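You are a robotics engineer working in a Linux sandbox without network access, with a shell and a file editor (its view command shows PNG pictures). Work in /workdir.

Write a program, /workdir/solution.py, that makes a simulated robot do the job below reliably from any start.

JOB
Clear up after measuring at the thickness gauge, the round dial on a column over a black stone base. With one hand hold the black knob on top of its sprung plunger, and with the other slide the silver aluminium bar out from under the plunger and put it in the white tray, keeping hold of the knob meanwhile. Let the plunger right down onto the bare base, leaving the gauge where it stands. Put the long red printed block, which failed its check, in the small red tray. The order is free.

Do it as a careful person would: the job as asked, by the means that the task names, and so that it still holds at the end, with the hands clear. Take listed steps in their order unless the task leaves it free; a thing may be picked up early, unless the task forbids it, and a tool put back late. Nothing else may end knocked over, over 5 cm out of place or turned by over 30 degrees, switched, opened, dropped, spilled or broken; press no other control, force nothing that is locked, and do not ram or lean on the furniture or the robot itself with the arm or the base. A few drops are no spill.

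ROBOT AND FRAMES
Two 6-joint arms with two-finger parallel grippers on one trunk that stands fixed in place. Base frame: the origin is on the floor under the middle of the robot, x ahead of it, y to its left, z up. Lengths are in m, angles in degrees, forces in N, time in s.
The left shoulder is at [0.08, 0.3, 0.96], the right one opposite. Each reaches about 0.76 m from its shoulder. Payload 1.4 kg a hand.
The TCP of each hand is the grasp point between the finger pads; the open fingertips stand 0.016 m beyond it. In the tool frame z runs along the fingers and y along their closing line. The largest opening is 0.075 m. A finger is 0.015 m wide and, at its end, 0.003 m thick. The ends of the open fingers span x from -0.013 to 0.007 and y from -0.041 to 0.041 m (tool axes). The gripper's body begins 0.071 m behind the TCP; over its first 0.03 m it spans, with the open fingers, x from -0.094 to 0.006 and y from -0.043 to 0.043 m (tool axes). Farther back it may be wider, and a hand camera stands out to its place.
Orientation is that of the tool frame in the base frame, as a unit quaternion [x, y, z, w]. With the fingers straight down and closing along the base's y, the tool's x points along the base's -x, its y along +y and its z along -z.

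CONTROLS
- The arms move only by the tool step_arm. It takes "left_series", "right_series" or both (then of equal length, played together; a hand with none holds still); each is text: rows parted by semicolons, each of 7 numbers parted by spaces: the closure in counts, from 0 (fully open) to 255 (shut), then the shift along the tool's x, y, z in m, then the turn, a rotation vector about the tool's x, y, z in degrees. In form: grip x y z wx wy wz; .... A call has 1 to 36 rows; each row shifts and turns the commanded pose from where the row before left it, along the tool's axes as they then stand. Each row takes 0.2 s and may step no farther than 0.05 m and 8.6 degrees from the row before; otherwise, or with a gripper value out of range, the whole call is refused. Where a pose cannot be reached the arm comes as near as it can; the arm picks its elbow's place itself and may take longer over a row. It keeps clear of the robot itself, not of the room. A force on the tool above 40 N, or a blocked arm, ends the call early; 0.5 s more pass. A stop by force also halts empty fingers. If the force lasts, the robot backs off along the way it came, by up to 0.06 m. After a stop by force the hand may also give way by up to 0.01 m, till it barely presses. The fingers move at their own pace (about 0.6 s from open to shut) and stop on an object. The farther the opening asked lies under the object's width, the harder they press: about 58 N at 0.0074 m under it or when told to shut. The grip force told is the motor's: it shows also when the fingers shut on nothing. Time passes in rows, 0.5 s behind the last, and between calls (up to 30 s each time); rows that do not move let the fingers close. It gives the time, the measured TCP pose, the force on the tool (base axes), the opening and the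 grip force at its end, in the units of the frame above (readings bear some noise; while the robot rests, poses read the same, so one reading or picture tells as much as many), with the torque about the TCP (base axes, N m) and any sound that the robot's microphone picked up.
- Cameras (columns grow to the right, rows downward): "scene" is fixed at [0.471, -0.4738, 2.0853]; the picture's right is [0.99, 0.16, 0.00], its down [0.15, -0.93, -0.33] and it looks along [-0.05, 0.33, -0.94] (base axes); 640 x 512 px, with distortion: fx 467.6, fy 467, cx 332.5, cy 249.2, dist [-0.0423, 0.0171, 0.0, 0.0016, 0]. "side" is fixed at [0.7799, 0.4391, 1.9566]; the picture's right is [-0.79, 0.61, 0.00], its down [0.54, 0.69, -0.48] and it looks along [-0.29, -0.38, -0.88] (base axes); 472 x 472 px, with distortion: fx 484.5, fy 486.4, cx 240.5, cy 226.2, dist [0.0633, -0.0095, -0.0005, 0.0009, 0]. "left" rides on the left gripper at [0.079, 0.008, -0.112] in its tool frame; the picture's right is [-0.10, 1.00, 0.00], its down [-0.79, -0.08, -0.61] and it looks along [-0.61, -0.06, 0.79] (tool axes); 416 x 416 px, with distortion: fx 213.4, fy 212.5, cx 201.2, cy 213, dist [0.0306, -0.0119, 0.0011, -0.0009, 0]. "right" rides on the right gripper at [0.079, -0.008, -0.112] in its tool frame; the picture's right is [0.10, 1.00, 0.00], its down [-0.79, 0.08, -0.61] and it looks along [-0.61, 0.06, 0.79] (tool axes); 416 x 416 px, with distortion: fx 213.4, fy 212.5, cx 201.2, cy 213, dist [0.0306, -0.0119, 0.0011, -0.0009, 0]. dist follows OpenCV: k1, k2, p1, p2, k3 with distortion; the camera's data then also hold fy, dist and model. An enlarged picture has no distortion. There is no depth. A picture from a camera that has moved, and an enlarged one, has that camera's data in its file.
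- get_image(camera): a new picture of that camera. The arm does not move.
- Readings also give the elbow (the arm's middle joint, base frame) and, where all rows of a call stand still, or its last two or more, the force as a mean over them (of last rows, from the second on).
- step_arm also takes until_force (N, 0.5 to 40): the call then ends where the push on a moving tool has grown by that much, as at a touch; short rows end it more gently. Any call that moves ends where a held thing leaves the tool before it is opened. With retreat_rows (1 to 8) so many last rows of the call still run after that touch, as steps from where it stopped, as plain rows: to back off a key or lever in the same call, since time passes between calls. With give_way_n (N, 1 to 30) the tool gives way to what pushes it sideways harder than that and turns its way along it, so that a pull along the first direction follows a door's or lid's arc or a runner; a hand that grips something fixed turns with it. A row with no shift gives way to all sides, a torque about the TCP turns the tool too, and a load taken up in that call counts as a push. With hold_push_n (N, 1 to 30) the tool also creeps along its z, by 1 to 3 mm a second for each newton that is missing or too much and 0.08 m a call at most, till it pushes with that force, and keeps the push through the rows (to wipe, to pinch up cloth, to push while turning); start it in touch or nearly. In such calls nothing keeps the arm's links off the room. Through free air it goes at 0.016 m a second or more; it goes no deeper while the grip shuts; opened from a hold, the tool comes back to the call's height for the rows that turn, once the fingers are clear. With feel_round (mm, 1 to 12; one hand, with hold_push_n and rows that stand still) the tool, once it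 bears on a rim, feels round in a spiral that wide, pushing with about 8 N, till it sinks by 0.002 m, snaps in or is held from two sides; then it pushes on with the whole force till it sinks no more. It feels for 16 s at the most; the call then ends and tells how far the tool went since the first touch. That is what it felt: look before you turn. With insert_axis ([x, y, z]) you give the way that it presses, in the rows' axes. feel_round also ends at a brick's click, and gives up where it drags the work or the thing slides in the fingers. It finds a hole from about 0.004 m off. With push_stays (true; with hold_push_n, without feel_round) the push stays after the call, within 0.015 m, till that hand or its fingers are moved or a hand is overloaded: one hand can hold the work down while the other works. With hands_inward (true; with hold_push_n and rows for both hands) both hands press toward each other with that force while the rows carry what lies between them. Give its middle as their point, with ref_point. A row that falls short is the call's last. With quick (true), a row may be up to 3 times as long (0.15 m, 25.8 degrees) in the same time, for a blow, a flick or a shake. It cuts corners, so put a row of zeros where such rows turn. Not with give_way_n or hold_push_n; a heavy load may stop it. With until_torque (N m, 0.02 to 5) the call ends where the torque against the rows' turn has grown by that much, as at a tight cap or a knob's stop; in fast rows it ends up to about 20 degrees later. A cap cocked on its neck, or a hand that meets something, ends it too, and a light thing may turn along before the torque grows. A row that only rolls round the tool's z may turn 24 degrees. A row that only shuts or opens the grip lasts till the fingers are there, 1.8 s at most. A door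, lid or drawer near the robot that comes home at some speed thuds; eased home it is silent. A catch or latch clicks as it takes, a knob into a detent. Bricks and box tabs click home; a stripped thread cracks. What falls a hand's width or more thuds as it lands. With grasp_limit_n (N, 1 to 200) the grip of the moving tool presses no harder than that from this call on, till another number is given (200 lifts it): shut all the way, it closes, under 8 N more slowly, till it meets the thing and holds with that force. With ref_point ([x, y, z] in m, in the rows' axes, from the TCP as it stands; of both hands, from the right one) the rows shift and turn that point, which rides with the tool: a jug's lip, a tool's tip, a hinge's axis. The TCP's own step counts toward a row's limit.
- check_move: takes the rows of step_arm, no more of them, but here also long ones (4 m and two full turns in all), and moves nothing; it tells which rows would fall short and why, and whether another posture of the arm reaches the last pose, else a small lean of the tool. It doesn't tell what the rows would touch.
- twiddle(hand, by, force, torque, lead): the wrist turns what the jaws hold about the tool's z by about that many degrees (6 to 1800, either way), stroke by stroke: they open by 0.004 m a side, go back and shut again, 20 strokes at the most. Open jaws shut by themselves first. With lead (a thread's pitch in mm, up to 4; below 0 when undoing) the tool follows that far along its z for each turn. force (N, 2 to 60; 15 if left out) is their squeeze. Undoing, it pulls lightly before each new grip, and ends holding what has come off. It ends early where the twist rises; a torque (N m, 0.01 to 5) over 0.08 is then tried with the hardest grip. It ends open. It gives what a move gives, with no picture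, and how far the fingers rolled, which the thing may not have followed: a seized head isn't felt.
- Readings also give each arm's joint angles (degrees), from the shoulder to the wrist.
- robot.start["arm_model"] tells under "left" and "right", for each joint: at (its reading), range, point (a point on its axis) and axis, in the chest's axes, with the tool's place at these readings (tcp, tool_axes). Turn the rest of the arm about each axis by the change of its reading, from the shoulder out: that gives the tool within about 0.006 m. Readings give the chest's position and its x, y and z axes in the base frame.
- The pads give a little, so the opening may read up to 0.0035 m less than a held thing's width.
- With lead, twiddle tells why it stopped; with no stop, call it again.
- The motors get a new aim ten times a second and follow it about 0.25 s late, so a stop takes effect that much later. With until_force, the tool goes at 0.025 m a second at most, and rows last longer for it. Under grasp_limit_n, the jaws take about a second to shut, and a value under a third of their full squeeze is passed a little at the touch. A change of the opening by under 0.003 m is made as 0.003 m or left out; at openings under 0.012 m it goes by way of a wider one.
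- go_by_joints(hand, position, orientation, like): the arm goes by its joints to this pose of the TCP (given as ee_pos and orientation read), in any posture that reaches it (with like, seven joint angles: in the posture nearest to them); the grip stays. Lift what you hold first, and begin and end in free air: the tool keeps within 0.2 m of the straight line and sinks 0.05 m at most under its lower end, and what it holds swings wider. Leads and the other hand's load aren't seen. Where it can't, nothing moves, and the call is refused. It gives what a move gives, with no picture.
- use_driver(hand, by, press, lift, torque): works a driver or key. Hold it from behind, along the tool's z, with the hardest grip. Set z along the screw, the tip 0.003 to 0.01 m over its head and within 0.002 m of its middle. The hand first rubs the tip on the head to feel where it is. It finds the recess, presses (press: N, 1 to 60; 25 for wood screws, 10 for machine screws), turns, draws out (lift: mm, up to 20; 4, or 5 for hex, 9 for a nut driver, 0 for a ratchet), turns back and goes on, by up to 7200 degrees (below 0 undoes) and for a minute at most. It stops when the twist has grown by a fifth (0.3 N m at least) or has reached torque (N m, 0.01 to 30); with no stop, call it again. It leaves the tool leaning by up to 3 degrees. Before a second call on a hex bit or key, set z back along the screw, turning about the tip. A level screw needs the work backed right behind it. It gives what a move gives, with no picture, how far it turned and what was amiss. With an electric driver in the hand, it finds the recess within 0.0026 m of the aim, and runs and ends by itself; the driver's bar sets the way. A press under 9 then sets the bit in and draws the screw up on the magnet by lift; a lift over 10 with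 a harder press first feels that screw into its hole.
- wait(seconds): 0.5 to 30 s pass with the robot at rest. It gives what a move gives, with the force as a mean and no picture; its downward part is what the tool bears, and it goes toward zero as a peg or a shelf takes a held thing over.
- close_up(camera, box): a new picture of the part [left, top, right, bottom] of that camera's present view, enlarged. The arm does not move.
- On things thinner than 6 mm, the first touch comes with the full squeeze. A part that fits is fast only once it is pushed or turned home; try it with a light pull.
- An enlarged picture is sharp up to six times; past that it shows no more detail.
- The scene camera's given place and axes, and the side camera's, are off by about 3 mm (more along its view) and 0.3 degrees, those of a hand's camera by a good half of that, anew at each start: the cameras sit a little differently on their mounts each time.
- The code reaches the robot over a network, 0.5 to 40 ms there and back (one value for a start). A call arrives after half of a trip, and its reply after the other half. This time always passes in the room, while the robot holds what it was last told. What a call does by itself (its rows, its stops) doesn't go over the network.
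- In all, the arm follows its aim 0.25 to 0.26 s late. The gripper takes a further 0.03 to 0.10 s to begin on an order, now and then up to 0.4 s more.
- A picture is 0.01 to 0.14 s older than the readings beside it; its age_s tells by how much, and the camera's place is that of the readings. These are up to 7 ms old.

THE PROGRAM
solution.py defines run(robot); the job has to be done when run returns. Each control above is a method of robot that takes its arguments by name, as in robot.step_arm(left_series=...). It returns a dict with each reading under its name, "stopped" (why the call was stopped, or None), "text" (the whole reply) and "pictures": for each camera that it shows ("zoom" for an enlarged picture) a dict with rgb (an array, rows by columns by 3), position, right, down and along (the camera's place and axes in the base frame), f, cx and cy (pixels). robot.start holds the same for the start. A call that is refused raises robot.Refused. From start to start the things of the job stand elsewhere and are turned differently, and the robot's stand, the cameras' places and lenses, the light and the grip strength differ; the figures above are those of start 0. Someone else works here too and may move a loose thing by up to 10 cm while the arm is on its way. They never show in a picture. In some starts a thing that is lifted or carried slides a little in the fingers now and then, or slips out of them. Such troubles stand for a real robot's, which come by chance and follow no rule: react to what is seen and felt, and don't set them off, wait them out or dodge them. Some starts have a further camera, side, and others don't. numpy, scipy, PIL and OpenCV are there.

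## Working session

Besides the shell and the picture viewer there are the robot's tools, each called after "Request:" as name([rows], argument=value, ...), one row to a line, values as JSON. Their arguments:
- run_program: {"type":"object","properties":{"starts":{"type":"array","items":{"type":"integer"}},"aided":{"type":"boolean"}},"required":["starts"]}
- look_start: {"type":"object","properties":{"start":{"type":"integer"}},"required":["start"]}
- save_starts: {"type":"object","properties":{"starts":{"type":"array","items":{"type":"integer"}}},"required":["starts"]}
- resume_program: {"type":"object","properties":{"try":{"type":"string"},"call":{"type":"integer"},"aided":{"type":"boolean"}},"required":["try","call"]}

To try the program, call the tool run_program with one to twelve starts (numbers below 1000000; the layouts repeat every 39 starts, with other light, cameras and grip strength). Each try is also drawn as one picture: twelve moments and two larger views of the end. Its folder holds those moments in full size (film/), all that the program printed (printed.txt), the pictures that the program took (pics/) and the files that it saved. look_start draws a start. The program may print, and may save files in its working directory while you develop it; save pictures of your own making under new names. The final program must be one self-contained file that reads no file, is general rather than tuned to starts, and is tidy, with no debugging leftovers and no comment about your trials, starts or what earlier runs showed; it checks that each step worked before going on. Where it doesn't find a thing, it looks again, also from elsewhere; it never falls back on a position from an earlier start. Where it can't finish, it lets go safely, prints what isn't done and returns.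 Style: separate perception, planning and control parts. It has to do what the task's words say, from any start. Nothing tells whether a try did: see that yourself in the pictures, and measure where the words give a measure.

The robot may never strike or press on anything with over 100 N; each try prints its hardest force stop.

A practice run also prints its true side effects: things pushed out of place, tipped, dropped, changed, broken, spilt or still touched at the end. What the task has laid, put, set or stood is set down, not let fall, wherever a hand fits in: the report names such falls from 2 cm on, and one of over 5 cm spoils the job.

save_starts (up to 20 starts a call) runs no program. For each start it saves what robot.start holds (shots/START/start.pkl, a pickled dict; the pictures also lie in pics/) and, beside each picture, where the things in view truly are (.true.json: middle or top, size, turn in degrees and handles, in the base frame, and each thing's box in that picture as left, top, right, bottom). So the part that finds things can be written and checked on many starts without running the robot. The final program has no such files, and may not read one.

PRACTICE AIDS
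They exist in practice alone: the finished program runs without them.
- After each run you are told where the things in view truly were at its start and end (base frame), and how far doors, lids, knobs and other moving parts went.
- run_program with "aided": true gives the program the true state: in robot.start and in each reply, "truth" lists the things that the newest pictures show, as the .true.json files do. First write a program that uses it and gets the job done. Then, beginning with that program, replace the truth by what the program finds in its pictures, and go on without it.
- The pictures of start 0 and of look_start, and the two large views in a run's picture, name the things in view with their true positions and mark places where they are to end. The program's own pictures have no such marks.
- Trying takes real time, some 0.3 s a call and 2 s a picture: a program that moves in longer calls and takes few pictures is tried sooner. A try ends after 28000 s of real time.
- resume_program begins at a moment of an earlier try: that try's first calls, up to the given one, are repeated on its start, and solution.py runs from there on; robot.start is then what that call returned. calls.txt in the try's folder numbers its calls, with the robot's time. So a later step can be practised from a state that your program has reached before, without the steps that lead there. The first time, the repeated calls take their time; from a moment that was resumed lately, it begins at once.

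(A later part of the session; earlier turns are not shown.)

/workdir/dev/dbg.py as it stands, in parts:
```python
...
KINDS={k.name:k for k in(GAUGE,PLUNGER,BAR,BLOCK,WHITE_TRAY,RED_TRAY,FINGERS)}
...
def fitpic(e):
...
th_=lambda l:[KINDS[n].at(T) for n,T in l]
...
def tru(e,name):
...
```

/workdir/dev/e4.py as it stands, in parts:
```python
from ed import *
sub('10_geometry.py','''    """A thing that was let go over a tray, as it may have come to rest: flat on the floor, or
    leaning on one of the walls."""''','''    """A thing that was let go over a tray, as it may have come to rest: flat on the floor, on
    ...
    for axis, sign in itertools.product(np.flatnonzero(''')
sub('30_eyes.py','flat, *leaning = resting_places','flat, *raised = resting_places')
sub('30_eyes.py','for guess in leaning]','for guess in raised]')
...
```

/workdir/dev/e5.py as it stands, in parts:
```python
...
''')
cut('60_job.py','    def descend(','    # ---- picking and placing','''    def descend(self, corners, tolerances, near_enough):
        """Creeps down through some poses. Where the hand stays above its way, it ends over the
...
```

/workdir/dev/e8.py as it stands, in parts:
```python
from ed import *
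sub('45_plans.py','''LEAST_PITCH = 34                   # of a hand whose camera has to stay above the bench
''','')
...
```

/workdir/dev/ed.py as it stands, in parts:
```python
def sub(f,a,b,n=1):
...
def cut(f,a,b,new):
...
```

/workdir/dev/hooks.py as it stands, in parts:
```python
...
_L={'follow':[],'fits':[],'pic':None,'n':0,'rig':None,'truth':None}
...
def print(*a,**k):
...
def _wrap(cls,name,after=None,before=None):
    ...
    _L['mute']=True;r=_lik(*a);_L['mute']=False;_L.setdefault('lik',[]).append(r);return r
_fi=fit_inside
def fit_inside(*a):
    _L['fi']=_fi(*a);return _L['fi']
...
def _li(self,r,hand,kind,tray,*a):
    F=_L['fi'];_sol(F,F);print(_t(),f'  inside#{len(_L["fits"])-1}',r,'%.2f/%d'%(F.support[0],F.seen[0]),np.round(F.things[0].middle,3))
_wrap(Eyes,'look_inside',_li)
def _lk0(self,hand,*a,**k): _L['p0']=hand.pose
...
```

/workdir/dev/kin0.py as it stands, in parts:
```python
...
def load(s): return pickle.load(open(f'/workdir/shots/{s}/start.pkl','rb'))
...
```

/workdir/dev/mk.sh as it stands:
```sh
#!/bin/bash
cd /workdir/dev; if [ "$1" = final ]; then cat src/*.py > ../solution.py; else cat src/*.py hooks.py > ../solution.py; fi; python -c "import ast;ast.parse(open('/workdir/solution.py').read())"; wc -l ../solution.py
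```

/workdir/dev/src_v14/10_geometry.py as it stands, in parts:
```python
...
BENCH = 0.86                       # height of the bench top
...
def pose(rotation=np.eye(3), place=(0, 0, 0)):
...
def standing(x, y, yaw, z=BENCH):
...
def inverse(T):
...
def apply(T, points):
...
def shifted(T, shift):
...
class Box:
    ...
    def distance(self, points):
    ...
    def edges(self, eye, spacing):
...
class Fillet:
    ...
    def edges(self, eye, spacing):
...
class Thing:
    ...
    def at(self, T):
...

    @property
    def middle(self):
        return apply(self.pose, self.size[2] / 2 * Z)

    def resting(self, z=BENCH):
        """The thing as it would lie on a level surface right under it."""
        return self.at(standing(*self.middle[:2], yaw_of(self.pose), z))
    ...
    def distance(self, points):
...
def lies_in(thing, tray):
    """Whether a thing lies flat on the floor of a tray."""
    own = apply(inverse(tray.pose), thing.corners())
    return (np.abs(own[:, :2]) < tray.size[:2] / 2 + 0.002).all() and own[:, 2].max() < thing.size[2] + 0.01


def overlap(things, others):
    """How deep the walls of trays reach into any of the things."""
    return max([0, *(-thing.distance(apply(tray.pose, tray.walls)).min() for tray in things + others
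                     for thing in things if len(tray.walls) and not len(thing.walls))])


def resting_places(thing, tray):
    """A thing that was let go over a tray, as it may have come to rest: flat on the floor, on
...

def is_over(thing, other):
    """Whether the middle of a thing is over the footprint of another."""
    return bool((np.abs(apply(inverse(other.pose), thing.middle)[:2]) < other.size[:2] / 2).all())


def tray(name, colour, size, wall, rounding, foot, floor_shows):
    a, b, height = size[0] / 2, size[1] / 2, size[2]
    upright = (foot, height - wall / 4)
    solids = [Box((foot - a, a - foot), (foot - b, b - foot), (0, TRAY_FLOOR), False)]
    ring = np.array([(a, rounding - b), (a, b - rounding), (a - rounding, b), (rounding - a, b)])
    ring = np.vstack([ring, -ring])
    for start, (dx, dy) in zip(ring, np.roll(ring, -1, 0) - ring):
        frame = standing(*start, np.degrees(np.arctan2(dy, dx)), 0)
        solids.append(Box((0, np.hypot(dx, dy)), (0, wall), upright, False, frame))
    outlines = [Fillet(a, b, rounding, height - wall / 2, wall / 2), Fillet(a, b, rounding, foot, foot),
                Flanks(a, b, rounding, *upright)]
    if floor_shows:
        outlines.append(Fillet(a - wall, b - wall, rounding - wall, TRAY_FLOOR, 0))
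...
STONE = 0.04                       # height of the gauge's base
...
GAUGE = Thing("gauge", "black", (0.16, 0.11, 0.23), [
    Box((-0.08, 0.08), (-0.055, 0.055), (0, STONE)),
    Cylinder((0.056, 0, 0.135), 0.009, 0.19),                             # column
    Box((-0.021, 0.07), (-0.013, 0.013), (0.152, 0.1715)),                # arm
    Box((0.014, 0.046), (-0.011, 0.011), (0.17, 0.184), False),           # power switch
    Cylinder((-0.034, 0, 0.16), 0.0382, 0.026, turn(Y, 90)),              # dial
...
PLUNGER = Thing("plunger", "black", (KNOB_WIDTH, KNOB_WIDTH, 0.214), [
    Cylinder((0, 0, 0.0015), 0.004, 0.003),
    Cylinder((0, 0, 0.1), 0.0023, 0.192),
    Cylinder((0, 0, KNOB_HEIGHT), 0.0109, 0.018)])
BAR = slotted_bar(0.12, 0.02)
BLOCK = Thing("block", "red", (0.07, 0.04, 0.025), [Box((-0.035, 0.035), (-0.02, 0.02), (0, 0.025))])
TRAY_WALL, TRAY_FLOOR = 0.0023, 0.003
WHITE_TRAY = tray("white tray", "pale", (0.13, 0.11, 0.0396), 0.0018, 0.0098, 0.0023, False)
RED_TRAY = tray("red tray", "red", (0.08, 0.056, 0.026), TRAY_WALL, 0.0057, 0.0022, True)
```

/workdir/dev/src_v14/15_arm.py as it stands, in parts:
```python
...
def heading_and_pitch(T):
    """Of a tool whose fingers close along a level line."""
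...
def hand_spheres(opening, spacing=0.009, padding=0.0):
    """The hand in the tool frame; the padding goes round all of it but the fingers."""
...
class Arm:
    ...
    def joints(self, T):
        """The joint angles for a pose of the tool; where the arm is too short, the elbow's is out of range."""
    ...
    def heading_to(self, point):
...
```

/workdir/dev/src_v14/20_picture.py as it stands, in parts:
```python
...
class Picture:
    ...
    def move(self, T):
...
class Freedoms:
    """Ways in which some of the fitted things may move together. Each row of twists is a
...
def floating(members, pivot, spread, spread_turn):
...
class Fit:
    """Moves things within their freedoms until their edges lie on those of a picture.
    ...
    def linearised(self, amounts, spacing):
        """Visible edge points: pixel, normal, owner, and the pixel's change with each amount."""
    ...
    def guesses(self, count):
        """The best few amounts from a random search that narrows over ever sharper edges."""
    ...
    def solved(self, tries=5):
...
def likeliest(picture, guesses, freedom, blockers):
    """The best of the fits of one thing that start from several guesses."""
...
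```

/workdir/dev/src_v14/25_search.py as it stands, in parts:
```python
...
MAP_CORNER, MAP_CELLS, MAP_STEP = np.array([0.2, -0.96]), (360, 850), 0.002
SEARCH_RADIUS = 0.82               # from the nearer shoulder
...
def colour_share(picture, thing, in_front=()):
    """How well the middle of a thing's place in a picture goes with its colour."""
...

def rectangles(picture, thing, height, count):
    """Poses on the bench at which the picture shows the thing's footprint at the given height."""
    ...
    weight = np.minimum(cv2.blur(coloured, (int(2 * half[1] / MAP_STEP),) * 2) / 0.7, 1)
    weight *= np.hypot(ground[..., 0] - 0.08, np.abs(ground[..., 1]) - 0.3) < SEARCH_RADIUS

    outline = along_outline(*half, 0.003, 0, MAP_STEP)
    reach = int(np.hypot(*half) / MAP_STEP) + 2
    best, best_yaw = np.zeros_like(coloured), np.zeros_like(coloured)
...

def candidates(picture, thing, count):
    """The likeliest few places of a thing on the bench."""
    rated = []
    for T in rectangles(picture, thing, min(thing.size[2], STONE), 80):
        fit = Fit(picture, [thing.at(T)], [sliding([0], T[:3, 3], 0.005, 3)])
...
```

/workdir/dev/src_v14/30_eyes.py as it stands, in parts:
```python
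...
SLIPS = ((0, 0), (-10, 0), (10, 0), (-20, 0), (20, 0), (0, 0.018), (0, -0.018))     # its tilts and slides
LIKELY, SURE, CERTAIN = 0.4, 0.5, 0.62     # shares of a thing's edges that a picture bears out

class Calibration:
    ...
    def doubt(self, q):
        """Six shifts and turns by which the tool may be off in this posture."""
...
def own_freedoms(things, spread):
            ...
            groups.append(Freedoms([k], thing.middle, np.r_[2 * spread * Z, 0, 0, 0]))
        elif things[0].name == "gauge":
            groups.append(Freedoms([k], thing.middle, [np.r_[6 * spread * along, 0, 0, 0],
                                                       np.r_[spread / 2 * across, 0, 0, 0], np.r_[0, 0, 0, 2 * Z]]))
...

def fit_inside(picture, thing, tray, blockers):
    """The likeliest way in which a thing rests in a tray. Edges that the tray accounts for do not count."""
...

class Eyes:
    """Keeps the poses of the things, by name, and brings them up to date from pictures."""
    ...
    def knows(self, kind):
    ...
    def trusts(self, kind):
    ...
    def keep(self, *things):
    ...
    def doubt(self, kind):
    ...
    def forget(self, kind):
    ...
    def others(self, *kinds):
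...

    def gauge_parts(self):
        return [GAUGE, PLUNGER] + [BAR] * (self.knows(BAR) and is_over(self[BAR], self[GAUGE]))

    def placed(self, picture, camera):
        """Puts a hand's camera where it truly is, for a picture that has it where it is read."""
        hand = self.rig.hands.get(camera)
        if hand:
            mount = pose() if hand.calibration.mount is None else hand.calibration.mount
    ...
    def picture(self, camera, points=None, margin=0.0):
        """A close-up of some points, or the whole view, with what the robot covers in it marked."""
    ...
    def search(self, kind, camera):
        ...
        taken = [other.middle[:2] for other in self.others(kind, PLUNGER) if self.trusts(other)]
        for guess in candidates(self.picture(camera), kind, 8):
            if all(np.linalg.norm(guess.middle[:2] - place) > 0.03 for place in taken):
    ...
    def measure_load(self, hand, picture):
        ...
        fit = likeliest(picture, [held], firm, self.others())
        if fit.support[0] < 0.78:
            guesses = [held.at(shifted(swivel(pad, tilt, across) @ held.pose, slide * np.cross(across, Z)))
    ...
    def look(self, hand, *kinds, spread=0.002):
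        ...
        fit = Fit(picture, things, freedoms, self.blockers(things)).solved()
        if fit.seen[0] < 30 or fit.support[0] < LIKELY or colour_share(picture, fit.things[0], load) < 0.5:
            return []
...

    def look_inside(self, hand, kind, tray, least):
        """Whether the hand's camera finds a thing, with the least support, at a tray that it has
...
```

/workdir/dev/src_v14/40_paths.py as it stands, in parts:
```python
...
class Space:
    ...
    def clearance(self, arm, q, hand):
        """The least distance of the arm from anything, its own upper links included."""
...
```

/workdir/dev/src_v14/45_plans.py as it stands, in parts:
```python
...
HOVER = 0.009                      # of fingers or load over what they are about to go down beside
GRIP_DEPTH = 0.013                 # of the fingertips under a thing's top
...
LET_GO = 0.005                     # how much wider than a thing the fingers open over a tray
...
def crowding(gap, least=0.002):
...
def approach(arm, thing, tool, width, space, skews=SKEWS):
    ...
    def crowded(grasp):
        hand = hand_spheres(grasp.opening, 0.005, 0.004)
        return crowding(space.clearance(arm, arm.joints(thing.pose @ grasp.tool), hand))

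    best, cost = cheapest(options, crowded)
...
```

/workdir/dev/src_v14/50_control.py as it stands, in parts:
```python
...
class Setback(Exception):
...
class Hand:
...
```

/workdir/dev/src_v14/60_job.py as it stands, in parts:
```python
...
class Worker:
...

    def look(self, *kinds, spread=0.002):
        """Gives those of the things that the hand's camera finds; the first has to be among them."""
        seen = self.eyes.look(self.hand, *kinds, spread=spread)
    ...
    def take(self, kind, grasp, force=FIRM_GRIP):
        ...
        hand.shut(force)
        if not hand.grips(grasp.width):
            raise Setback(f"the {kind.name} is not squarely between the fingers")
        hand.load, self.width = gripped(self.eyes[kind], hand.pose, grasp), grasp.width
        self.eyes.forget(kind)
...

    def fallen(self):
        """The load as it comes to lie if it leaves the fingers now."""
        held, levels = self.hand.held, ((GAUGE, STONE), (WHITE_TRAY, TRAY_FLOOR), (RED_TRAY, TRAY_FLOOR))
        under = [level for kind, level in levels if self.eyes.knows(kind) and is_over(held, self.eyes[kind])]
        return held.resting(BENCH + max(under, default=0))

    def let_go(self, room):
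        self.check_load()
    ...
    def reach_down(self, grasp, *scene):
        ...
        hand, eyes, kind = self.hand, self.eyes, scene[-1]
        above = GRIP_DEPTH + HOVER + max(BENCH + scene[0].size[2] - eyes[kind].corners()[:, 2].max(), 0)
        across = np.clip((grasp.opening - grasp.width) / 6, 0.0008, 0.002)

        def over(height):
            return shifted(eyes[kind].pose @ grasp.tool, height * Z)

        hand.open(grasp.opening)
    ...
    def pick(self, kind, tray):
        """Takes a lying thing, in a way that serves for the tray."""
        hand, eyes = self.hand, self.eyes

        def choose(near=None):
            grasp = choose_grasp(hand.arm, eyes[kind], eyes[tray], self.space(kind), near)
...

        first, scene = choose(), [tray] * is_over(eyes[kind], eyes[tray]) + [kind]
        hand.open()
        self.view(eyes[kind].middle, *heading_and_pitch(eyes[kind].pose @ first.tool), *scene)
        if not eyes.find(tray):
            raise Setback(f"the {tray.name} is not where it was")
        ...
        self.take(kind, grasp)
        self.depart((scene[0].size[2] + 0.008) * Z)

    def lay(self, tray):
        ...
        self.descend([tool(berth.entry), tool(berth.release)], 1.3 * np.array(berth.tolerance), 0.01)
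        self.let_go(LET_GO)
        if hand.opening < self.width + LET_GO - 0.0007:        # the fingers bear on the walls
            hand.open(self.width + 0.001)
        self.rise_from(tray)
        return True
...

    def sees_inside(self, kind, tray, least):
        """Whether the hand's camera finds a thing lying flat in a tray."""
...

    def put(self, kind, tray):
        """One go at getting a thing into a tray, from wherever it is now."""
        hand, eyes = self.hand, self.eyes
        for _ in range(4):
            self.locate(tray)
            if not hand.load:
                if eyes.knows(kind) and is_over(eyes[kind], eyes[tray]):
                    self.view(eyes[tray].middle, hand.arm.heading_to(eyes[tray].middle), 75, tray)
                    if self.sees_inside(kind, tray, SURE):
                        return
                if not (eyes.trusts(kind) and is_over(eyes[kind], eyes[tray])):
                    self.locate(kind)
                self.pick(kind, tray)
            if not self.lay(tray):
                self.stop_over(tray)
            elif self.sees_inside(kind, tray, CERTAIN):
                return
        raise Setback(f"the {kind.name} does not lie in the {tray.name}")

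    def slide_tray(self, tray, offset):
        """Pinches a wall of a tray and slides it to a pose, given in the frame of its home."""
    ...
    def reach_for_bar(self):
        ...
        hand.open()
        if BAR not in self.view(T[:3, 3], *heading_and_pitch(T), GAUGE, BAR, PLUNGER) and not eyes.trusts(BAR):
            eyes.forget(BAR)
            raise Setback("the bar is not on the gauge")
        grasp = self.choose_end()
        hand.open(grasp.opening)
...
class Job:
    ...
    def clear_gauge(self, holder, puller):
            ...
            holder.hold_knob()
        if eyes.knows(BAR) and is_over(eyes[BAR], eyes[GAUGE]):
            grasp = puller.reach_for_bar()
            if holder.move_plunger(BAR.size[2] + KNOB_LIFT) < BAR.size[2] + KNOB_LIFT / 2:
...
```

```bash
cd /workdir/dev; cat > e1.py <<'EOF'
from ed import *
sub('60_job.py','''        if hand.opening < self.width + LET_GO - 0.0007:        # the fingers bear on the walls
            hand.open(self.width + 0.001)
''','')
# geometry
sub('10_geometry.py','''    def resting(self, z=BENCH):
''','''    @property
    def level(self):
        return self.pose[2, 2] > np.cos(np.radians(4))

    def resting(self, z=BENCH):
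''')
cut('10_geometry.py','def resting_places(thing, tray):','def tray(name','''def is_over(thing, other):
    """Whether the middle of a thing is over the footprint of another."""
    return bool((np.abs(apply(inverse(other.pose), thing.middle)[:2]) < other.size[:2] / 2).all())


def lies_on(thing, other):
    return thing.level and is_over(thing, other)


def bearer(thing, others):
    """What a thing lies on or in, or leans against, or None."""
    points = thing.edges(Z, 0.008)[0]
    gaps = [other.distance(points).min() - is_over(thing, other) for other in others]
    return others[np.argmin(gaps)] if min(gaps, default=1) < (0 if thing.level else 0.008) else None


''')
sub('10_geometry.py','''    return (np.abs(own[:, :2]) < tray.size[:2] / 2 + 0.002).all() and own[:, 2].max() < thing.size[2] + 0.01
''','''    return (np.abs(own[:, :2]) < tray.size[:2] / 2 + 0.002).all() and own[:, 2].max() < thing.size[2] + 0.01


def bedded(thing, tray):
    """A thing as it would lie flat on the floor of a tray, as near as can be to where it is."""
    own = inverse(tray.pose) @ thing.resting().pose
    play = np.maximum(tray.size[:2] / 2 - TRAY_WALL - np.abs(own[:2, :2]) @ thing.size[:2] / 2, 0)
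    return thing.at(tray.pose @ pose(own[:3, :3], (*np.clip(own[:2, 3], -play, play), TRAY_FLOOR)))
''')
# search
sub('25_search.py','def rectangles(picture, thing, height, count):','def rectangles(picture, thing, height, bench, count):')
sub('25_search.py','''    weight *= np.hypot(ground[..., 0] - 0.08, np.abs(ground[..., 1]) - 0.3) < SEARCH_RADIUS
''','''    weight *= np.hypot(ground[..., 0] - 0.08, np.abs(ground[..., 1]) - 0.3) < SEARCH_RADIUS
    if bench is not None:
        weight *= apply(inverse(bench), ground)[..., 0] > 0.005
''')
sub('25_search.py','def candidates(picture, thing, count):','def candidates(picture, thing, bench, count):')
sub('25_search.py','min(thing.size[2], STONE), 80)','min(thing.size[2], STONE), bench, 80)')
s=open('src/25_search.py').read().rstrip()+'''


def settled(things, supports):
    """Things as they come to rest, let down where they are, on the bench and on what stands there."""
    def cells(points):
        return np.clip(2 * (points[..., :2] - MAP_CORNER) / MAP_STEP, 0, 2 * np.array(MAP_CELLS) - 1).astype(np.int32)

    heights = np.full(2 * np.flip(MAP_CELLS), BENCH)
    solids = [apply(support.pose, solid.corners()) for support in supports for solid in support.solids]
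    for corners in sorted(solids, key=lambda corners: corners[:, 2].max()):
        if corners[:, 2].min() < BENCH + 0.01:
            cv2.fillConvexPoly(heights, cv2.convexHull(cells(corners)), corners[:, 2].max())
    for thing in things:
        spread = [np.linspace(-side / 2, side / 2, int(side / 0.002) + 1) for side in thing.size[:2]]
        underside, tilt = np.array(list(itertools.product(*spread, [-thing.size[2] / 2]))), np.zeros(2)
        for step in (7, 1.2):
            tilts = tilt + step * np.array(list(itertools.product(range(-6, 7), repeat=2)))
            rotations = thing.resting().pose[:3, :3] @ Rotation.from_euler("YX", tilts, degrees=True).as_matrix()
            points = underside @ rotations.transpose(0, 2, 1) + (*thing.middle[:2], 0)
            column, row = np.moveaxis(cells(points), -1, 0)
            levels = (heights[row, column] - points[..., 2]).max(1)
            tilt, rotation = tilts[levels.argmin()], rotations[levels.argmin()]
        yield thing.at(pose(rotation, (*thing.middle[:2], levels.min())) @ pose(place=-thing.size[2] / 2 * Z))


def resting_places(thing, supports, reach):
    """Ways in which a thing may have come to rest within reach of where it was let go, the likeliest first."""
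    flat = [bedded(thing, tray) for tray in supports if len(tray.walls) and is_over(thing, tray)]
    start = (flat + [thing])[0].resting().pose
    moves = itertools.product((0, -1 / 3, 1 / 3, -2 / 3, 2 / 3, -1, 1), (0, -0.4, 0.4), (0, -400, 400))
    return flat + list(settled([thing.at(start @ standing(*reach * np.array(move), 0)) for move in moves], supports))
'''
open('src/25_search.py','w').write(s+'\n\n')
# eyes
cut('30_eyes.py','def fit_inside(','class Eyes:','''def fit_resting(picture, guesses, others):
    """The likeliest way in which a thing rests, from guesses of which the first is tried first.
    Edges that the trays among the other things account for do not count."""
    def fitted(guess):
        level = Freedoms([0], guess.middle, np.diag([0.005, 0.005, 0.001, 0.7, 0.7, 5]))
        return likeliest(picture, [guess], level if guess.level else floating([0], guess.middle, 0.003, 4), others)

    for tray in (other for other in others if len(other.walls)):
        for column, row in Fit(picture, [tray], [], guesses[:1]).linearised(np.zeros(0), 2)[0].round().astype(int).tolist():
            cv2.circle(picture.covered, (column, row), 2, 1, -1)
    fits = [fitted(guesses[0])]
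    if fits[0].support[0] - fits[0].clash < BEYOND_DOUBT:
        fits += map(fitted, guesses[1:])
    shares = [colour_share(picture, fit.things[0]) for fit in fits]
    return max((fit for fit, share in zip(fits, shares) if share > max(shares) - 0.15), key=lambda fit: fit.evidence)


''')
sub('30_eyes.py','LIKELY, SURE, CERTAIN = 0.4, 0.5, 0.62     # shares','LIKELY, SURE, CERTAIN, BEYOND_DOUBT = 0.4, 0.5, 0.62, 0.78     # shares')
sub('30_eyes.py','fit.support[0] < 0.78:','fit.support[0] < BEYOND_DOUBT:')
sub('30_eyes.py','candidates(self.picture(camera), kind, 8)','candidates(self.picture(camera), kind, self.bench, 8)')
open('/tmp/x','w').write('')
EOF
python e1.py
cat > q6.py <<'EOF'
from dbg import *
for d in sorted(glob.glob('/workdir/runs/01[1-5]*')):
    try: L=pickle.load(open(d+'/log.pkl','rb'))
    except Exception as e: continue
    for k,e in enumerate(L['fits']):
        names=[n for n,T in e['end']]
        if e['cam'] not in('left','right'): continue
        if names in(['red tray','block'],['white tray','bar']):
            a,b=tru(e,names[0]),tru(e,names[1])
            if not b or b['foot_top_z'][0]>0.868 or ('227' in d and k>29 and k<80) or ('149' in d and 48<k<83): continue
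            p=fitpic(e);tr,th=th_(e['start']);bl=th_(e['bl'])
            th=bedded(th,tr)
            fr=[Freedoms([0],f[1],f[2]) for f in e['fr'][1:]]
            F=Fit(p,[tr],fr,bl+[th]).solved();th=th.at(F.things[0].pose@inverse(tr.pose)@th.pose);tr=F.things[0]
            M=tr.resting().pose@inverse(tr.pose);p.move(M);tr=tr.at(M@tr.pose);th=th.at(M@th.pose)
        elif '015' in d and names in(['block'],['bar']) and any(n.endswith('tray') and is_over(th_(e['end'])[0],KINDS[n].at(T)) for n,T in e['bl']):
            b=tru(e,names[0]);th=th_(e['start'])[0];bl=th_(e['bl']);tr=[t for t in bl if is_over(th,t)][0];bl.remove(tr);p=fitpic(e)
            if not b: continue
        else: continue
        t0=time.time()
        G=fit_resting(p,resting_places(th,[tr],0.021),bl+[tr]);th=G.things[0]
        print(d[-12:],k,th.name,'%.2f/%d ev %.0f'%(G.support[0],G.seen[0],G.evidence),'rel',np.round(1000*apply(inverse(tr.pose),th.middle),1),lies_in(th,tr),'top %.3f true'%th.corners()[:,2].max(),round(b['foot_top_z'][1],3),'%.0fs'%(time.time()-t0),'' if lies_in(th,tr)==(b['foot_top_z'][1]<0.892) else 'WRONG',flush=True)
EOF
export OMP_NUM_THREADS=1 OPENBLAS_NUM_THREADS=1; timeout 560 python q6.py
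```

```text
011_start118 47 block 0.83/118 ev 45 rel [-0.6  0.  15.6] True top 0.888 true 0.889 1s 
011_start122 14 block 0.79/171 ev 59 rel [-0.  -0.2 15.9] True top 0.889 true 0.889 1s 
011_start122 37 bar 0.88/196 ev 84 rel [ 2.6  0.6 14.2] True top 0.884 true 0.884 1s 
011_start126 15 block 0.90/184 ev 84 rel [ 0.1 -3.6 15.9] True top 0.889 true 0.889 1s 
011_start126 35 bar 0.84/230 ev 89 rel [ 2.   0.5 14.1] True top 0.884 true 0.884 1s 
011_start136 16 block 0.86/180 ev 74 rel [ 2.7  2.7 15.5] True top 0.888 true 0.889 1s 
011_start136 18 block 0.95/206 ev 103 rel [ 2.5  2.8 15.8] True top 0.889 true 0.889 1s 
011_start136 37 bar 0.75/293 ev 87 rel [-9.7  8.7 15.4] True top 0.888 true 0.884 8s 
011_start144 15 block 0.86/112 ev 46 rel [ 2.9 -4.  17. ] True top 0.890 true 0.889 1s 
011_start144 33 bar 0.76/294 ev 91 rel [-0.3 -2.4 15.5] False top 0.890 true 0.884 7s WRONG
011_start149 45 bar 0.90/347 ev 156 rel [17.3 -9.3 33.2] False top 0.925 true 0.924 6s 
011_start149 48 bar 0.87/342 ev 145 rel [ 19.2 -11.3  33.6] False top 0.921 true 0.924 9s 
011_start149 83 bar 0.72/341 ev 91 rel [ 15.9 -15.1  33.6] False top 0.926 true 0.922 7s 
011_start153 33 block 0.76/119 ev 37 rel [ 0.5 -1.4 15.8] True top 0.889 true 0.889 6s 
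011_start153 51 bar 0.87/154 ev 65 rel [-2.   2.  13.4] True top 0.883 true 0.884 1s 
011_start155 16 block 0.90/158 ev 72 rel [ 1.3 -0.1 14.8] True top 0.888 true 0.889 1s 
013_start118 27 block 0.93/84 ev 40 rel [ 0.1  5.8 10.7] True top 0.887 true 0.889 6s 
013_start118 44 bar 0.79/375 ev 129 rel [ 1.5 -3.7 13.8] True top 0.884 true 0.884 1s 
013_start149 48 bar 0.85/147 ev 58 rel [ 3.1 -5.4 13.9] True top 0.884 true 0.884 1s 
013_start155 25 block 0.86/147 ev 60 rel [-0.4  3.6 15.2] True top 0.888 true 0.889 1s 
013_start155 53 bar 0.50/71 ev 3 rel [-1.  -2.4 13.1] True top 0.883 true 0.884 6s 
013_start155 56 bar 0.89/312 ev 138 rel [-5.9  3.8  9.5] True top 0.882 true 0.884 10s 
013_start201 34 block 0.94/139 ev 68 rel [ 1.5  3.6 16.1] True top 0.889 true 0.889 1s 
013_start201 51 bar 0.83/161 ev 61 rel [ 0.6 -3.4 13.8] True top 0.884 true 0.884 1s 
013_start204 14 block 0.93/183 ev 87 rel [-2.  -1.1 16.1] True top 0.889 true 0.889 1s 
013_start204 30 bar 0.80/293 ev 102 rel [ 1.8 -2.6 14.5] True top 0.885 true 0.884 1s 
013_start206 24 block 0.88/125 ev 54 rel [ 1.3 -1.6 15.9] True top 0.889 true 0.889 1s 
013_start206 40 bar 0.88/162 ev 69 rel [ 1.8 -0.7 13.5] True top 0.884 true 0.884 1s 
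013_start209 17 block 0.95/193 ev 96 rel [ 0.8 -3.6 15.7] True top 0.889 true 0.889 7s 
013_start209 34 bar 0.79/186 ev 63 rel [ 3.1  1.5 13.6] True top 0.884 true 0.884 1s 
013_start210 23 block 0.96/196 ev 101 rel [-0.5 -2.6 16.3] True top 0.889 true 0.889 1s 
013_start210 45 bar 0.82/168 ev 61 rel [ 1.3 -0.1 13.9] True top 0.884 true 0.884 1s 
013_start211 15 block 0.94/127 ev 62 rel [-1.9 -3.4 15.9] True top 0.889 true 0.889 1s 
013_start211 32 bar 0.83/270 ev 101 rel [-8.2  9.2 15.7] True top 0.888 true 0.884 7s 
013_start213 14 block 0.94/160 ev 78 rel [ 0.5 -3.6 16.3] True top 0.889 true 0.889 1s 
013_start213 32 bar 0.71/256 ev 66 rel [-7.5 -0.4 15.2] True top 0.889 true 0.884 8s 
014_start155 24 block 0.95/154 ev 78 rel [ 1.3  2.6 15.7] True top 0.889 true 0.889 1s 
014_start155 45 bar 0.72/217 ev 59 rel [-9.6  9.1 14.9] True top 0.887 true 0.884 7s 
014_start202 24 block 0.92/165 ev 78 rel [ 8.9  3.8 27.6] False top 0.912 true 0.912 7s 
014_start202 27 block 0.80/186 ev 65 rel [ 6.1  3.4 27.1] False top 0.912 true 0.912 7s 
014_start202 29 block 0.88/232 ev 100 rel [ 8.8  3.6 27.4] False top 0.912 true 0.912 7s 
014_start202 31 block 0.86/184 ev 76 rel [ 5.4  3.8 27.3] False top 0.911 true 0.912 7s 
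014_start202 32 block 0.82/188 ev 69 rel [ 8.1  4.3 28.1] False top 0.912 true 0.912 7s 
014_start202 513 bar 0.70/167 ev 41 rel [ 2.   4.7 13.5] True top 0.884 true 0.884 8s 
014_start227 24 block 0.72/114 ev 30 rel [-1.8  0.8 18.2] True top 0.893 true 0.889 7s 
014_start227 27 block 0.93/172 ev 83 rel [ 0.1  4.4 16.4] True top 0.889 true 0.889 1s 
014_start227 29 block 0.94/111 ev 54 rel [ 0.8  3.4 16. ] True top 0.889 true 0.889 1s 
014_start227 81 bar 0.53/144 ev 11 rel [ 4.4  2.8 13.2] True top 0.883 true 0.884 8s 
015_start238 16 block 0.82/31 ev 12 rel [-0.4  0.  16.1] True top 0.889 true 0.889 1s 
015_start238 20 block 0.87/134 ev 56 rel [ 0.1 -0.5 16.1] True top 0.889 true 0.889 1s 
015_start238 52 bar 0.65/153 ev 31 rel [ 2.  -9.2 13.3] True top 0.883 true 0.884 8s 
015_start238 55 bar 0.76/379 ev 118 rel [ 2.  -9.  14.5] True top 0.885 true 0.884 11s 
015_start241 63 block 0.93/84 ev 41 rel [ 4.2  4.3 16. ] True top 0.889 true 0.889 1s 
015_start241 86 bar 0.66/39 ev 8 rel [ 4.4 -0.  13.5] True top 0.884 true 0.884 7s 
015_start241 89 bar 0.82/378 ev 138 rel [-0.6 -5.4 13.6] True top 0.884 true 0.884 1s 
015_start253 24 block 0.93/206 ev 98 rel [ 0.6 -0.1 15.5] True top 0.888 true 0.889 1s 
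015_start253 41 bar 0.71/280 ev 74 rel [ 8.5 -8.9 15.8] True top 0.889 true 0.884 9s 
015_start254 23 block 0.93/145 ev 70 rel [-1.3 -2.8 16.6] True top 0.889 true 0.889 1s 
015_start254 41 bar 0.89/261 ev 114 rel [ 2.9 -2.4 13.9] True top 0.884 true 0.884 1s 
015_start255 18 block 0.85/131 ev 52 rel [-3.   5.3 16.1] True top 0.889 true 0.889 1s 
015_start255 34 bar 0.83/144 ev 54 rel [ 2.   1.7 13.5] True top 0.884 true 0.884 1s 
015_start256 28 block 0.91/131 ev 61 rel [ 2.7 -2.  16.1] True top 0.889 true 0.889 1s 
015_start257 20 block 0.89/100 ev 44 rel [ 1.8  0.4 20.5] False top 0.899 true 0.9 7s 
015_start257 59 bar 0.86/153 ev 63 rel [-2.5  0.7 13.7] True top 0.884 true 0.884 1s 
015_start258 16 block 0.92/130 ev 61 rel [-0.6 -3.3 16.4] True top 0.889 true 0.889 1s 
015_start258 37 bar 0.89/164 ev 73 rel [ 2.  -1.2 14. ] True top 0.884 true 0.884 1s 
015_start259 17 block 0.91/111 ev 51 rel [ 0.   3.5 15.4] True top 0.888 true 0.889 1s 
015_start259 35 bar 0.81/272 ev 97 rel [ 0.5  0.2 14.8] True top 0.885 true 0.884 9s 
015_start266 23 block 0.83/34 ev 13 rel [ 0.9 -0.8 16.3] True top 0.889 true 0.889 1s 
015_start266 46 bar 0.68/139 ev 32 rel [-9.7  7.5 14.3] True top 0.886 true 0.884 8s 
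```

```bash
cd /workdir/dev; cat > e2.py <<'EOF'
from ed import *
sub('10_geometry.py','np.cos(np.radians(4))','np.cos(np.radians(6))')
sub('30_eyes.py','''        fits += map(fitted, guesses[1:])
''','''        fits += [fit for fit in map(fitted, guesses[1:]) if fit.things[0].level == fit.start[0].level]
''')
sub('30_eyes.py','''        elif things[0].name == "gauge":
''','''        elif things[0].name == "gauge" and lies_on(thing, things[0]):
''')
sub('30_eyes.py','''    def gauge_parts(self):
        return [GAUGE, PLUNGER] + [BAR] * (self.knows(BAR) and is_over(self[BAR], self[GAUGE]))
''','''    def gauge_parts(self):
        return [GAUGE, PLUNGER] + [BAR] * (self.knows(BAR) and lies_on(self[BAR], self[GAUGE]))

    def bearers(self, kind):
        """A list of the one thing that this lies on or in, or leans against; empty on the bare bench."""
        return bearers(self[kind], self.others(kind, PLUNGER))
''')
cut('10_geometry.py','def bearer(','def tray(name','''def bearers(thing, others):
    """The nearest of the others, in a list, if the thing lies on or in it, or leans against it."""
    points = thing.edges(Z, 0.008)[0]
    under = [other for other in others if is_over(thing, other) and other.size[0] > thing.size[0]]
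    nearest = sorted(others, key=lambda other: other.distance(points).min())
    return (under or ([] if thing.level else nearest))[:1]


''')
sub('30_eyes.py','''        if fit.seen[0] < 30 or fit.support[0] < LIKELY or colour_share''','''        least = SURE if kinds[0].name in (BLOCK.name, BAR.name) else LIKELY
        if fit.seen[0] < 30 or fit.support[0] < least or colour_share''')
cut('30_eyes.py','    def look_inside(',None,'''    def look_round(self, hand, kind, reach, least):
        """Whether the hand's camera finds a thing at rest within reach of its pose. On the bare
        bench it has to be certain; on or in another thing, it has to have the least support."""
        others = self.others(kind)
        guesses = resting_places(self[kind], others, reach)
        picture = self.picture(hand.side, np.vstack([guess.corners() for guess in guesses]), 0.005)
        fit = fit_resting(picture, guesses, others)
        found = fit.things[0].resting(fit.start[0].pose[2, 3]) if fit.things[0].level else fit.things[0]
        if (fit.support[0] > (least if bearers(found, others) else CERTAIN) and fit.evidence > 8
                and colour_share(picture, found) > 0.5):
            self.keep(found)
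            return True
        self.doubt(kind)
        return False


''')
# planning
sub('45_plans.py','''        hand = hand_spheres(grasp.opening, 0.005, 0.004)
        return crowding(space.clearance(arm, arm.joints(thing.pose @ grasp.tool), hand))
''','''        T, hand = thing.pose @ grasp.tool, hand_spheres(grasp.opening, 0.005, 0.004)
        return crowding(min(space.clearance(arm, arm.joints(shifted(T, rise * Z)), hand) for rise in (0, 0.035)))
''')
# skills
sub('60_job.py','''    def look(self, *kinds, spread=0.002):
''','''    def inspect(self, kind):
        """Looks from close by for a thing that may have fallen, or been knocked aside."""
        eyes, point = self.eyes, self.eyes[kind].middle
        near = [other for other in eyes.others(kind, PLUNGER, BLOCK, BAR)
                if eyes.trusts(other) and other.distance(point[None])[0] < 0.06]
        self.hand.open()
        self.travel(viewpoint(self.hand.arm, point, self.hand.arm.heading_to(point), 75, self.space()))
        for other in near:
            eyes.look(self.hand, other, spread=0.003)
        return eyes.look_round(self.hand, kind, 0.021, SURE) or eyes.look_round(self.hand, kind, 0.054, SURE)

    def trace(self, kind):
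        """Finds the block or the bar, which may lie on or in another thing, or lean against it."""
        eyes = self.eyes
        if eyes.knows(kind) and not eyes.trusts(kind):
            self.inspect(kind)
        if not (eyes.trusts(kind) and eyes.bearers(kind)):
            self.locate(kind)
            if eyes.bearers(kind) and not self.inspect(kind):
                raise Setback(f"the {kind.name} is not to be made out")

    def look(self, *kinds, spread=0.002):
''')
sub('60_job.py','''        if not hand.grips(grasp.width):
            raise''','''        if not hand.grips(grasp.width):
            self.eyes.doubt(kind)
            raise''')
cut('60_job.py','    def fallen(self):','    def let_go(','''    def fallen(self):
        """The load as it comes to lie if it leaves the fingers now."""
        held = self.hand.held
        return held.resting() if len(held.walls) else resting_places(held, self.eyes.others(held), 0)[0]

''')
sub('60_job.py','''        above = GRIP_DEPTH + HOVER + max(BENCH + scene[0].size[2] - eyes[kind].corners()[:, 2].max(), 0)
''','''        above = GRIP_DEPTH + HOVER + max(BENCH + brim(scene[0]) - eyes[kind].middle[2] - kind.size[2] / 2, 0)
''')
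sub('60_job.py','''            return shifted(eyes[kind].pose @ grasp.tool, height * Z)
''','''            T = eyes[kind].pose @ grasp.tool
            return shifted(T, height * (Z - T[2, 1] * T[:3, 1]))
''')
sub('60_job.py','''        first, scene = choose(), [tray] * is_over(eyes[kind], eyes[tray]) + [kind]
        hand.open()
        self.view(eyes[kind].middle, *heading_and_pitch(eyes[kind].pose @ first.tool), *scene)
''','''        first, scene = choose(), eyes.bearers(kind) + [kind]
        hand.open()
        if kind not in self.view(eyes[kind].middle, *heading_and_pitch(eyes[kind].pose @ first.tool), *scene):
            eyes.doubt(kind)
            raise Setback(f"the {kind.name} is not where it was")
''')
sub('60_job.py','''        self.depart((scene[0].size[2] + 0.008) * Z)
''','''        if scene[0].name == GAUGE.name:
            self.withdraw()
        else:
            self.depart((brim(scene[0]) + 0.008) * Z)
''')
cut('60_job.py','    def sees_inside(','    def slide_tray(','''    def put(self, kind, tray):
        """One go at getting a thing into a tray, from wherever it is now."""
        hand, eyes = self.hand, self.eyes
        for _ in range(4):
            self.locate(tray)
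            if not hand.load:
                self.trace(kind)
                if lies_in(eyes[kind], eyes[tray]):
                    return
                self.pick(kind, tray)
            if self.lay(tray):
                self.look(tray, spread=0.003)
                if eyes.look_round(hand, kind, 0.021, CERTAIN) and lies_in(eyes[kind], eyes[tray]):
                    return
            else:
                self.stop_over(tray)
        raise Setback(f"the {kind.name} does not lie in the {tray.name}")

''')
sub('60_job.py','''        self.let_go(LET_GO)
        self.rise_from(tray)
''','''        self.let_go(LET_GO)
        eyes.doubt(kind)
        self.rise_from(tray)
''')
sub('60_job.py','''        hand, eyes = self.hand, self.eyes

        def plan(near=None):''','''        hand, eyes, kind = self.hand, self.eyes, self.hand.load

        def plan(near=None):''')
sub('60_job.py','''        if BAR not in self.view(T[:3, 3], *heading_and_pitch(T), GAUGE, BAR, PLUNGER) and not eyes.trusts(BAR):
            eyes.forget(BAR)
            raise Setback("the bar is not on the gauge")
''','''        self.view(T[:3, 3], *heading_and_pitch(T), GAUGE, BAR, PLUNGER)
''')
sub('60_job.py','''        if eyes.knows(BAR) and is_over(eyes[BAR], eyes[GAUGE]):
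''','''        if not puller.hand.load:
            puller.trace(BAR)
        if BAR in eyes.gauge_parts():
''')
sub('10_geometry.py','''WHITE_TRAY = tray(''','''WHITE_TRAY = tray(''')
s=open('src/10_geometry.py').read().rstrip()+'''


def brim(thing):
    """The height of a thing; of the gauge, that of its base."""
    return min(thing.size[2], STONE)
'''
open('src/10_geometry.py','w').write(s+'\n\n')
sub('25_search.py','min(thing.size[2], STONE), bench','brim(thing), bench')
s=open('hooks.py').read()
s=s.replace('''_fi=fit_inside
def fit_inside(*a):''','''_fi=fit_resting
def fit_resting(*a):''').replace("_wrap(Eyes,'look_inside',_li)","_wrap(Eyes,'look_round',_li)").replace("f'  inside#{len(_L[\"fits\"])-1}',r,","f'  round#{len(_L[\"fits\"])-1}',tray,r,").replace("np.round(F.things[0].middle,3))\n_wrap(Eyes,'look_round'","np.round(F.things[0].middle,3),'tilt %.0f'%np.degrees(np.arccos(min(F.things[0].pose[2,2],1))))\n_wrap(Eyes,'look_round'")
open('hooks.py','w').write(s)
EOF
python e2.py; grep -n "forget\|is_over" src/60_job.py src/30_eyes.py; export OMP_NUM_THREADS=1 OPENBLAS_NUM_THREADS=1; timeout 560 python q6.py | awk '{d=$(NF-3)-$(NF-1); if ($NF=="WRONG" || d>0.0025 || d<-0.0025) print}'
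```

```text
src/60_job.py:145:        self.eyes.forget(kind)
src/60_job.py:282:        contents = [thing for thing in eyes.others(tray) if is_over(thing, stood)]
src/30_eyes.py:115:    def forget(self, kind):
011_start144 33 bar 0.76/294 ev 91 rel [-0.3 -2.4 15.5] False top 0.890 true 0.884 8s WRONG
011_start149 48 bar 0.87/342 ev 145 rel [ 19.2 -11.3  33.6] False top 0.921 true 0.924 10s 
011_start149 83 bar 0.72/341 ev 91 rel [ 15.9 -15.1  33.6] False top 0.926 true 0.922 8s 
013_start211 32 bar 0.75/289 ev 88 rel [ 1.  -1.1 15.7] True top 0.890 true 0.884 9s 
013_start213 32 bar 0.71/256 ev 66 rel [-7.5 -0.4 15.2] True top 0.889 true 0.884 8s 
014_start155 45 bar 0.72/217 ev 59 rel [-9.6  9.1 14.9] True top 0.887 true 0.884 8s 
014_start227 24 block 0.68/131 ev 30 rel [-2.2  5.7 17.9] True top 0.893 true 0.889 7s 
015_start253 41 bar 0.71/280 ev 74 rel [ 8.5 -8.9 15.8] True top 0.889 true 0.884 9s 
```

```bash
cd /workdir/dev; cat > e3.py <<'EOF'
from ed import *
sub('10_geometry.py',''' if is_over(thing, other) and other.size[0] > thing.size[0]]''',''' if is_over(thing, other)]''')
sub('25_search.py','''    return flat + list(settled([thing.at(start @ standing(*reach * np.array(move), 0)) for move in moves], supports))
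''','''    yield from flat
    yield from settled([thing.at(start @ standing(*reach * np.array(move), 0)) for move in moves], supports)
''')
sub('30_eyes.py','guesses = resting_places(self[kind], others, reach)','guesses = list(resting_places(self[kind], others, reach))')
sub('60_job.py','resting_places(held, self.eyes.others(held), 0)[0]','next(resting_places(held, self.eyes.others(held), 0))')
EOF
python e3.py; sed -i 's/resting_places(th,\[tr\],0.021)/list(resting_places(th,[tr],0.021))/' q6.py
cat > inject.py <<'EOF'


# ---------------- dev fault injection
_inj={}
_mv=Hand.move
def _move(self,path,pace):
    if not _inj:
        rng=np.random.default_rng(int(_L['rig'].robot.start['pictures']['scene']['rgb'][::50,::50].sum()))
        _inj.update(block=(1,rng.uniform(0.55,1.0)),bar=(0,rng.uniform(0,1)) if rng.random()<0.45 else (1,rng.uniform(0.1,1.0)));print('inject',_inj)
    if self.load and _inj.get(self.load.name) and path is not None:
        name=self.load.name;k,share=_inj[name];_inj[name]=(k-1,share) if k else None
        if k==0:
            P=eased(self.arm,path,pace);self.follow(P[:max(1,int(share*len(P)))])
            load=self.load;self.open(self.opening+0.02);self.load,self.closure=load,255;raise Setback('injected drop of '+name)
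    _mv(self,path,pace)
Hand.move=_move
EOF
cat > mk.sh <<'EOF'
#!/bin/bash
cd /workdir/dev; if [ "$1" = final ]; then cat src/*.py > ../solution.py; elif [ "$1" = inject ]; then cat src/*.py hooks.py inject.py > ../solution.py; else cat src/*.py hooks.py > ../solution.py; fi; python -c "import ast;ast.parse(open('/workdir/solution.py').read())"; wc -l ../solution.py
EOF
./mk.sh inject; python -m pyflakes ../solution.py 2>&1 | head; python lay.py 2>/dev/null | cut -c1-150 | head -42
```

```text
2551 ../solution.py
python3.13: No module named pyflakes
 0 G 0.530 -0.020   0 |knob R r0.519 L r0.542 |end L r0.508 h -29 m -61 |W r0.495 h   1 m  74 |B r0.434 h  -3 m  86 |T r0.559 h -20 m -49
 1 G 0.580  0.030   0 |knob R r0.588 L r0.557 |end L r0.531 h -22 m -68 |W r0.516 h  -1 m  18 |B r0.597 h  20 m -65 |T r0.667 h   2 m -69
 2 G 0.530 -0.020   0 |knob R r0.519 L r0.542 |end L r0.508 h -29 m -61 |W r0.543 h -11 m  -1 |B r0.567 h   3 m  -2 |T r0.564 h -11 m -53
 3 G 0.530 -0.020   0 |knob R r0.519 L r0.542 |end L r0.508 h -29 m -61 |W r0.494 h  -5 m  34 |B r0.617 h   5 m -88 |T r0.478 h  -9 m  13
 4 G 0.580 -0.320   0 |knob R r0.487 L r0.788 |end L r0.738 h -48 m -42 |W r0.783 h -35 m -78 |B r0.631 h -27 m   9 |T r0.696 h -36 m  36
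 5 G 0.530  0.080   0 |knob R r0.579 L r0.489 |end L r0.467 h -19 m -71 |W r0.503 h   0 m  63 |B r0.507 h   3 m  87 |T r0.424 h  -3 m  -3
 6 G 0.530  0.080   0 |knob R r0.579 L r0.489 |end L r0.467 h -19 m -71 |W r0.502 h  -3 m  81 |B r0.500 h  26 m  22 |T r0.548 h -10 m  61
 7 G 0.530 -0.370   0 |knob R r0.443 L r0.800 |end L r0.745 h -54 m -36 |W r0.790 h -41 m -52 |B r0.673 h -26 m -28 |T r0.681 h -38 m  54
 8 G 0.530  0.030   0 |knob R r0.548 L r0.514 |end L r0.485 h -24 m -66 |W r0.531 h  -8 m  37 |B r0.489 h  16 m  -0 |T r0.532 h  -9 m -60
 9 G 0.530  0.030   0 |knob R r0.548 L r0.514 |end L r0.485 h -24 m -66 |W r0.540 h  -6 m  67 |B r0.538 h  10 m  60 |T r0.510 h -19 m  36
10 G 0.537 -0.354 -45 |knob R r0.455 L r0.777 |end L r0.774 h -49 m -86 |W r0.897 h -37 m  22 |B r0.364 h -39 m  55 |T r0.512 h -50 m  34
11 G 0.530  0.030   0 |knob R r0.548 L r0.514 |end L r0.485 h -24 m -66 |W r0.576 h  -9 m  66 |B r0.586 h  21 m -64 |T r0.518 h -11 m -67
12 G 0.530  0.030   0 |knob R r0.548 L r0.514 |end L r0.485 h -24 m -66 |W r0.579 h   5 m   7 |B r0.493 h  10 m  80 |T r0.485 h  -7 m   1
13 G 0.679 -0.424 -45 |knob R r0.604 L r0.920 |end L r0.922 h -45 m -90 |W r0.941 h -35 m  16 |B r0.519 h -48 m  -1 |T r0.665 h -48 m   1
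14 G 0.530 -0.020   0 |knob R r0.519 L r0.542 |end L r0.508 h -29 m -61 |W r0.465 h   2 m  13 |B r0.526 h  10 m  -2 |T r0.528 h -19 m   6
15 G 0.530  0.080   0 |knob R r0.579 L r0.489 |end L r0.467 h -19 m -71 |W r0.473 h  10 m -32 |B r0.620 h  20 m -80 |T r0.487 h  -3 m -72
16 G 0.580  0.080   0 |knob R r0.618 L r0.534 |end L r0.514 h -17 m -73 |W r0.506 h  12 m   5 |B r0.528 h  12 m  37 |T r0.645 h   9 m  68
17 G 0.630 -0.370   0 |knob R r0.542 L r0.859 |end L r0.809 h -48 m -42 |W r0.704 h -32 m  41 |B r0.739 h -29 m -38 |T r0.690 h -40 m -23
18 G 0.530  0.030   0 |knob R r0.548 L r0.514 |end L r0.485 h -24 m -66 |W r0.631 h -10 m -82 |B r0.520 h  16 m -58 |T r0.551 h   4 m -61
19 G 0.530 -0.020   0 |knob R r0.519 L r0.542 |end L r0.508 h -29 m -61 |W r0.526 h  -7 m  13 |B r0.588 h  -5 m  79 |T r0.550 h   6 m   9
20 G 0.530  0.030   0 |knob R r0.548 L r0.514 |end L r0.485 h -24 m -66 |W r0.506 h  10 m  69 |B r0.481 h   7 m  51 |T r0.473 h  -6 m  62
21 G 0.530  0.030   0 |knob R r0.548 L r0.514 |end L r0.485 h -24 m -66 |W r0.506 h  12 m  -5 |B r0.637 h  14 m  -3 |T r0.610 h  -2 m -18
22 G 0.580  0.030   0 |knob R r0.588 L r0.557 |end L r0.531 h -22 m -68 |W r0.620 h   7 m  21 |B r0.521 h  15 m   8 |T r0.594 h -11 m -43
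23 G 0.580  0.030   0 |knob R r0.588 L r0.557 |end L r0.531 h -22 m -68 |W r0.585 h   7 m  87 |B r0.595 h   8 m  16 |T r0.645 h  -7 m  -5
24 G 0.580  0.030   0 |knob R r0.588 L r0.557 |end L r0.531 h -22 m -68 |W r0.564 h  -8 m  61 |B r0.561 h  15 m -11 |T r0.613 h -12 m -23
25 G 0.530  0.030   0 |knob R r0.548 L r0.514 |end L r0.485 h -24 m -66 |W r0.484 h   5 m  29 |B r0.448 h  17 m  50 |T r0.582 h   4 m -11
26 G 0.530 -0.020   0 |knob R r0.519 L r0.542 |end L r0.508 h -29 m -61 |W r0.459 h  -2 m  64 |B r0.527 h   9 m -68 |T r0.569 h -10 m  -6
27 G 0.580  0.030   0 |knob R r0.588 L r0.557 |end L r0.531 h -22 m -68 |W r0.556 h  -1 m  41 |B r0.536 h   8 m   5 |T r0.626 h -12 m -44
28 G 0.530 -0.020   0 |knob R r0.519 L r0.542 |end L r0.508 h -29 m -61 |W r0.519 h   1 m  -9 |B r0.495 h   9 m -85 |T r0.564 h -12 m -84
29 G 0.530  0.080   0 |knob R r0.579 L r0.489 |end L r0.467 h -19 m -71 |W r0.601 h  -5 m  34 |B r0.534 h  17 m -29 |T r0.549 h  -5 m  -3
30 G 0.608 -0.283 -45 |knob R r0.526 L r0.767 |end L r0.774 h -42 m  87 |W r0.819 h -29 m  22 |B r0.518 h -25 m  68 |T r0.410 h -52 m  43
31 G 0.530  0.030   0 |knob R r0.548 L r0.514 |end L r0.485 h -24 m -66 |W r0.484 h   0 m  15 |B r0.424 h  -3 m -73 |T r0.546 h  -1 m  13
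32 G 0.580 -0.320   0 |knob R r0.487 L r0.788 |end L r0.738 h -48 m -42 |W r0.647 h -32 m  53 |B r0.538 h -23 m -30 |T r0.718 h -35 m  59
33 G 0.530  0.030   0 |knob R r0.548 L r0.514 |end L r0.485 h -24 m -66 |W r0.566 h  -4 m -25 |B r0.465 h   2 m -59 |T r0.543 h -13 m -53
34 G 0.530 -0.020   0 |knob R r0.519 L r0.542 |end L r0.508 h -29 m -61 |W r0.561 h  -2 m -76 |B r0.564 h  12 m  62 |T r0.563 h  -8 m  68
35 G 0.580  0.080   0 |knob R r0.618 L r0.534 |end L r0.514 h -17 m -73 |W r0.494 h  -8 m -75 |B r0.493 h  11 m -74 |T r0.563 h -12 m -77
36 G 0.580  0.080   0 |knob R r0.618 L r0.534 |end L r0.514 h -17 m -73 |W r0.629 h  11 m  -8 |B r0.679 h  10 m -40 |T r0.599 h  -1 m -64
37 G 0.530  0.030   0 |knob R r0.548 L r0.514 |end L r0.485 h -24 m -66 |W r0.489 h  11 m  10 |B r0.512 h  16 m -29 |T r0.478 h -19 m  33
38 G 0.580 -0.020   0 |knob R r0.562 L r0.583 |end L r0.552 h -27 m -63 |W r0.605 h  -1 m  12 |B r0.663 h   3 m  47 |T r0.637 h  -6 m -14
```

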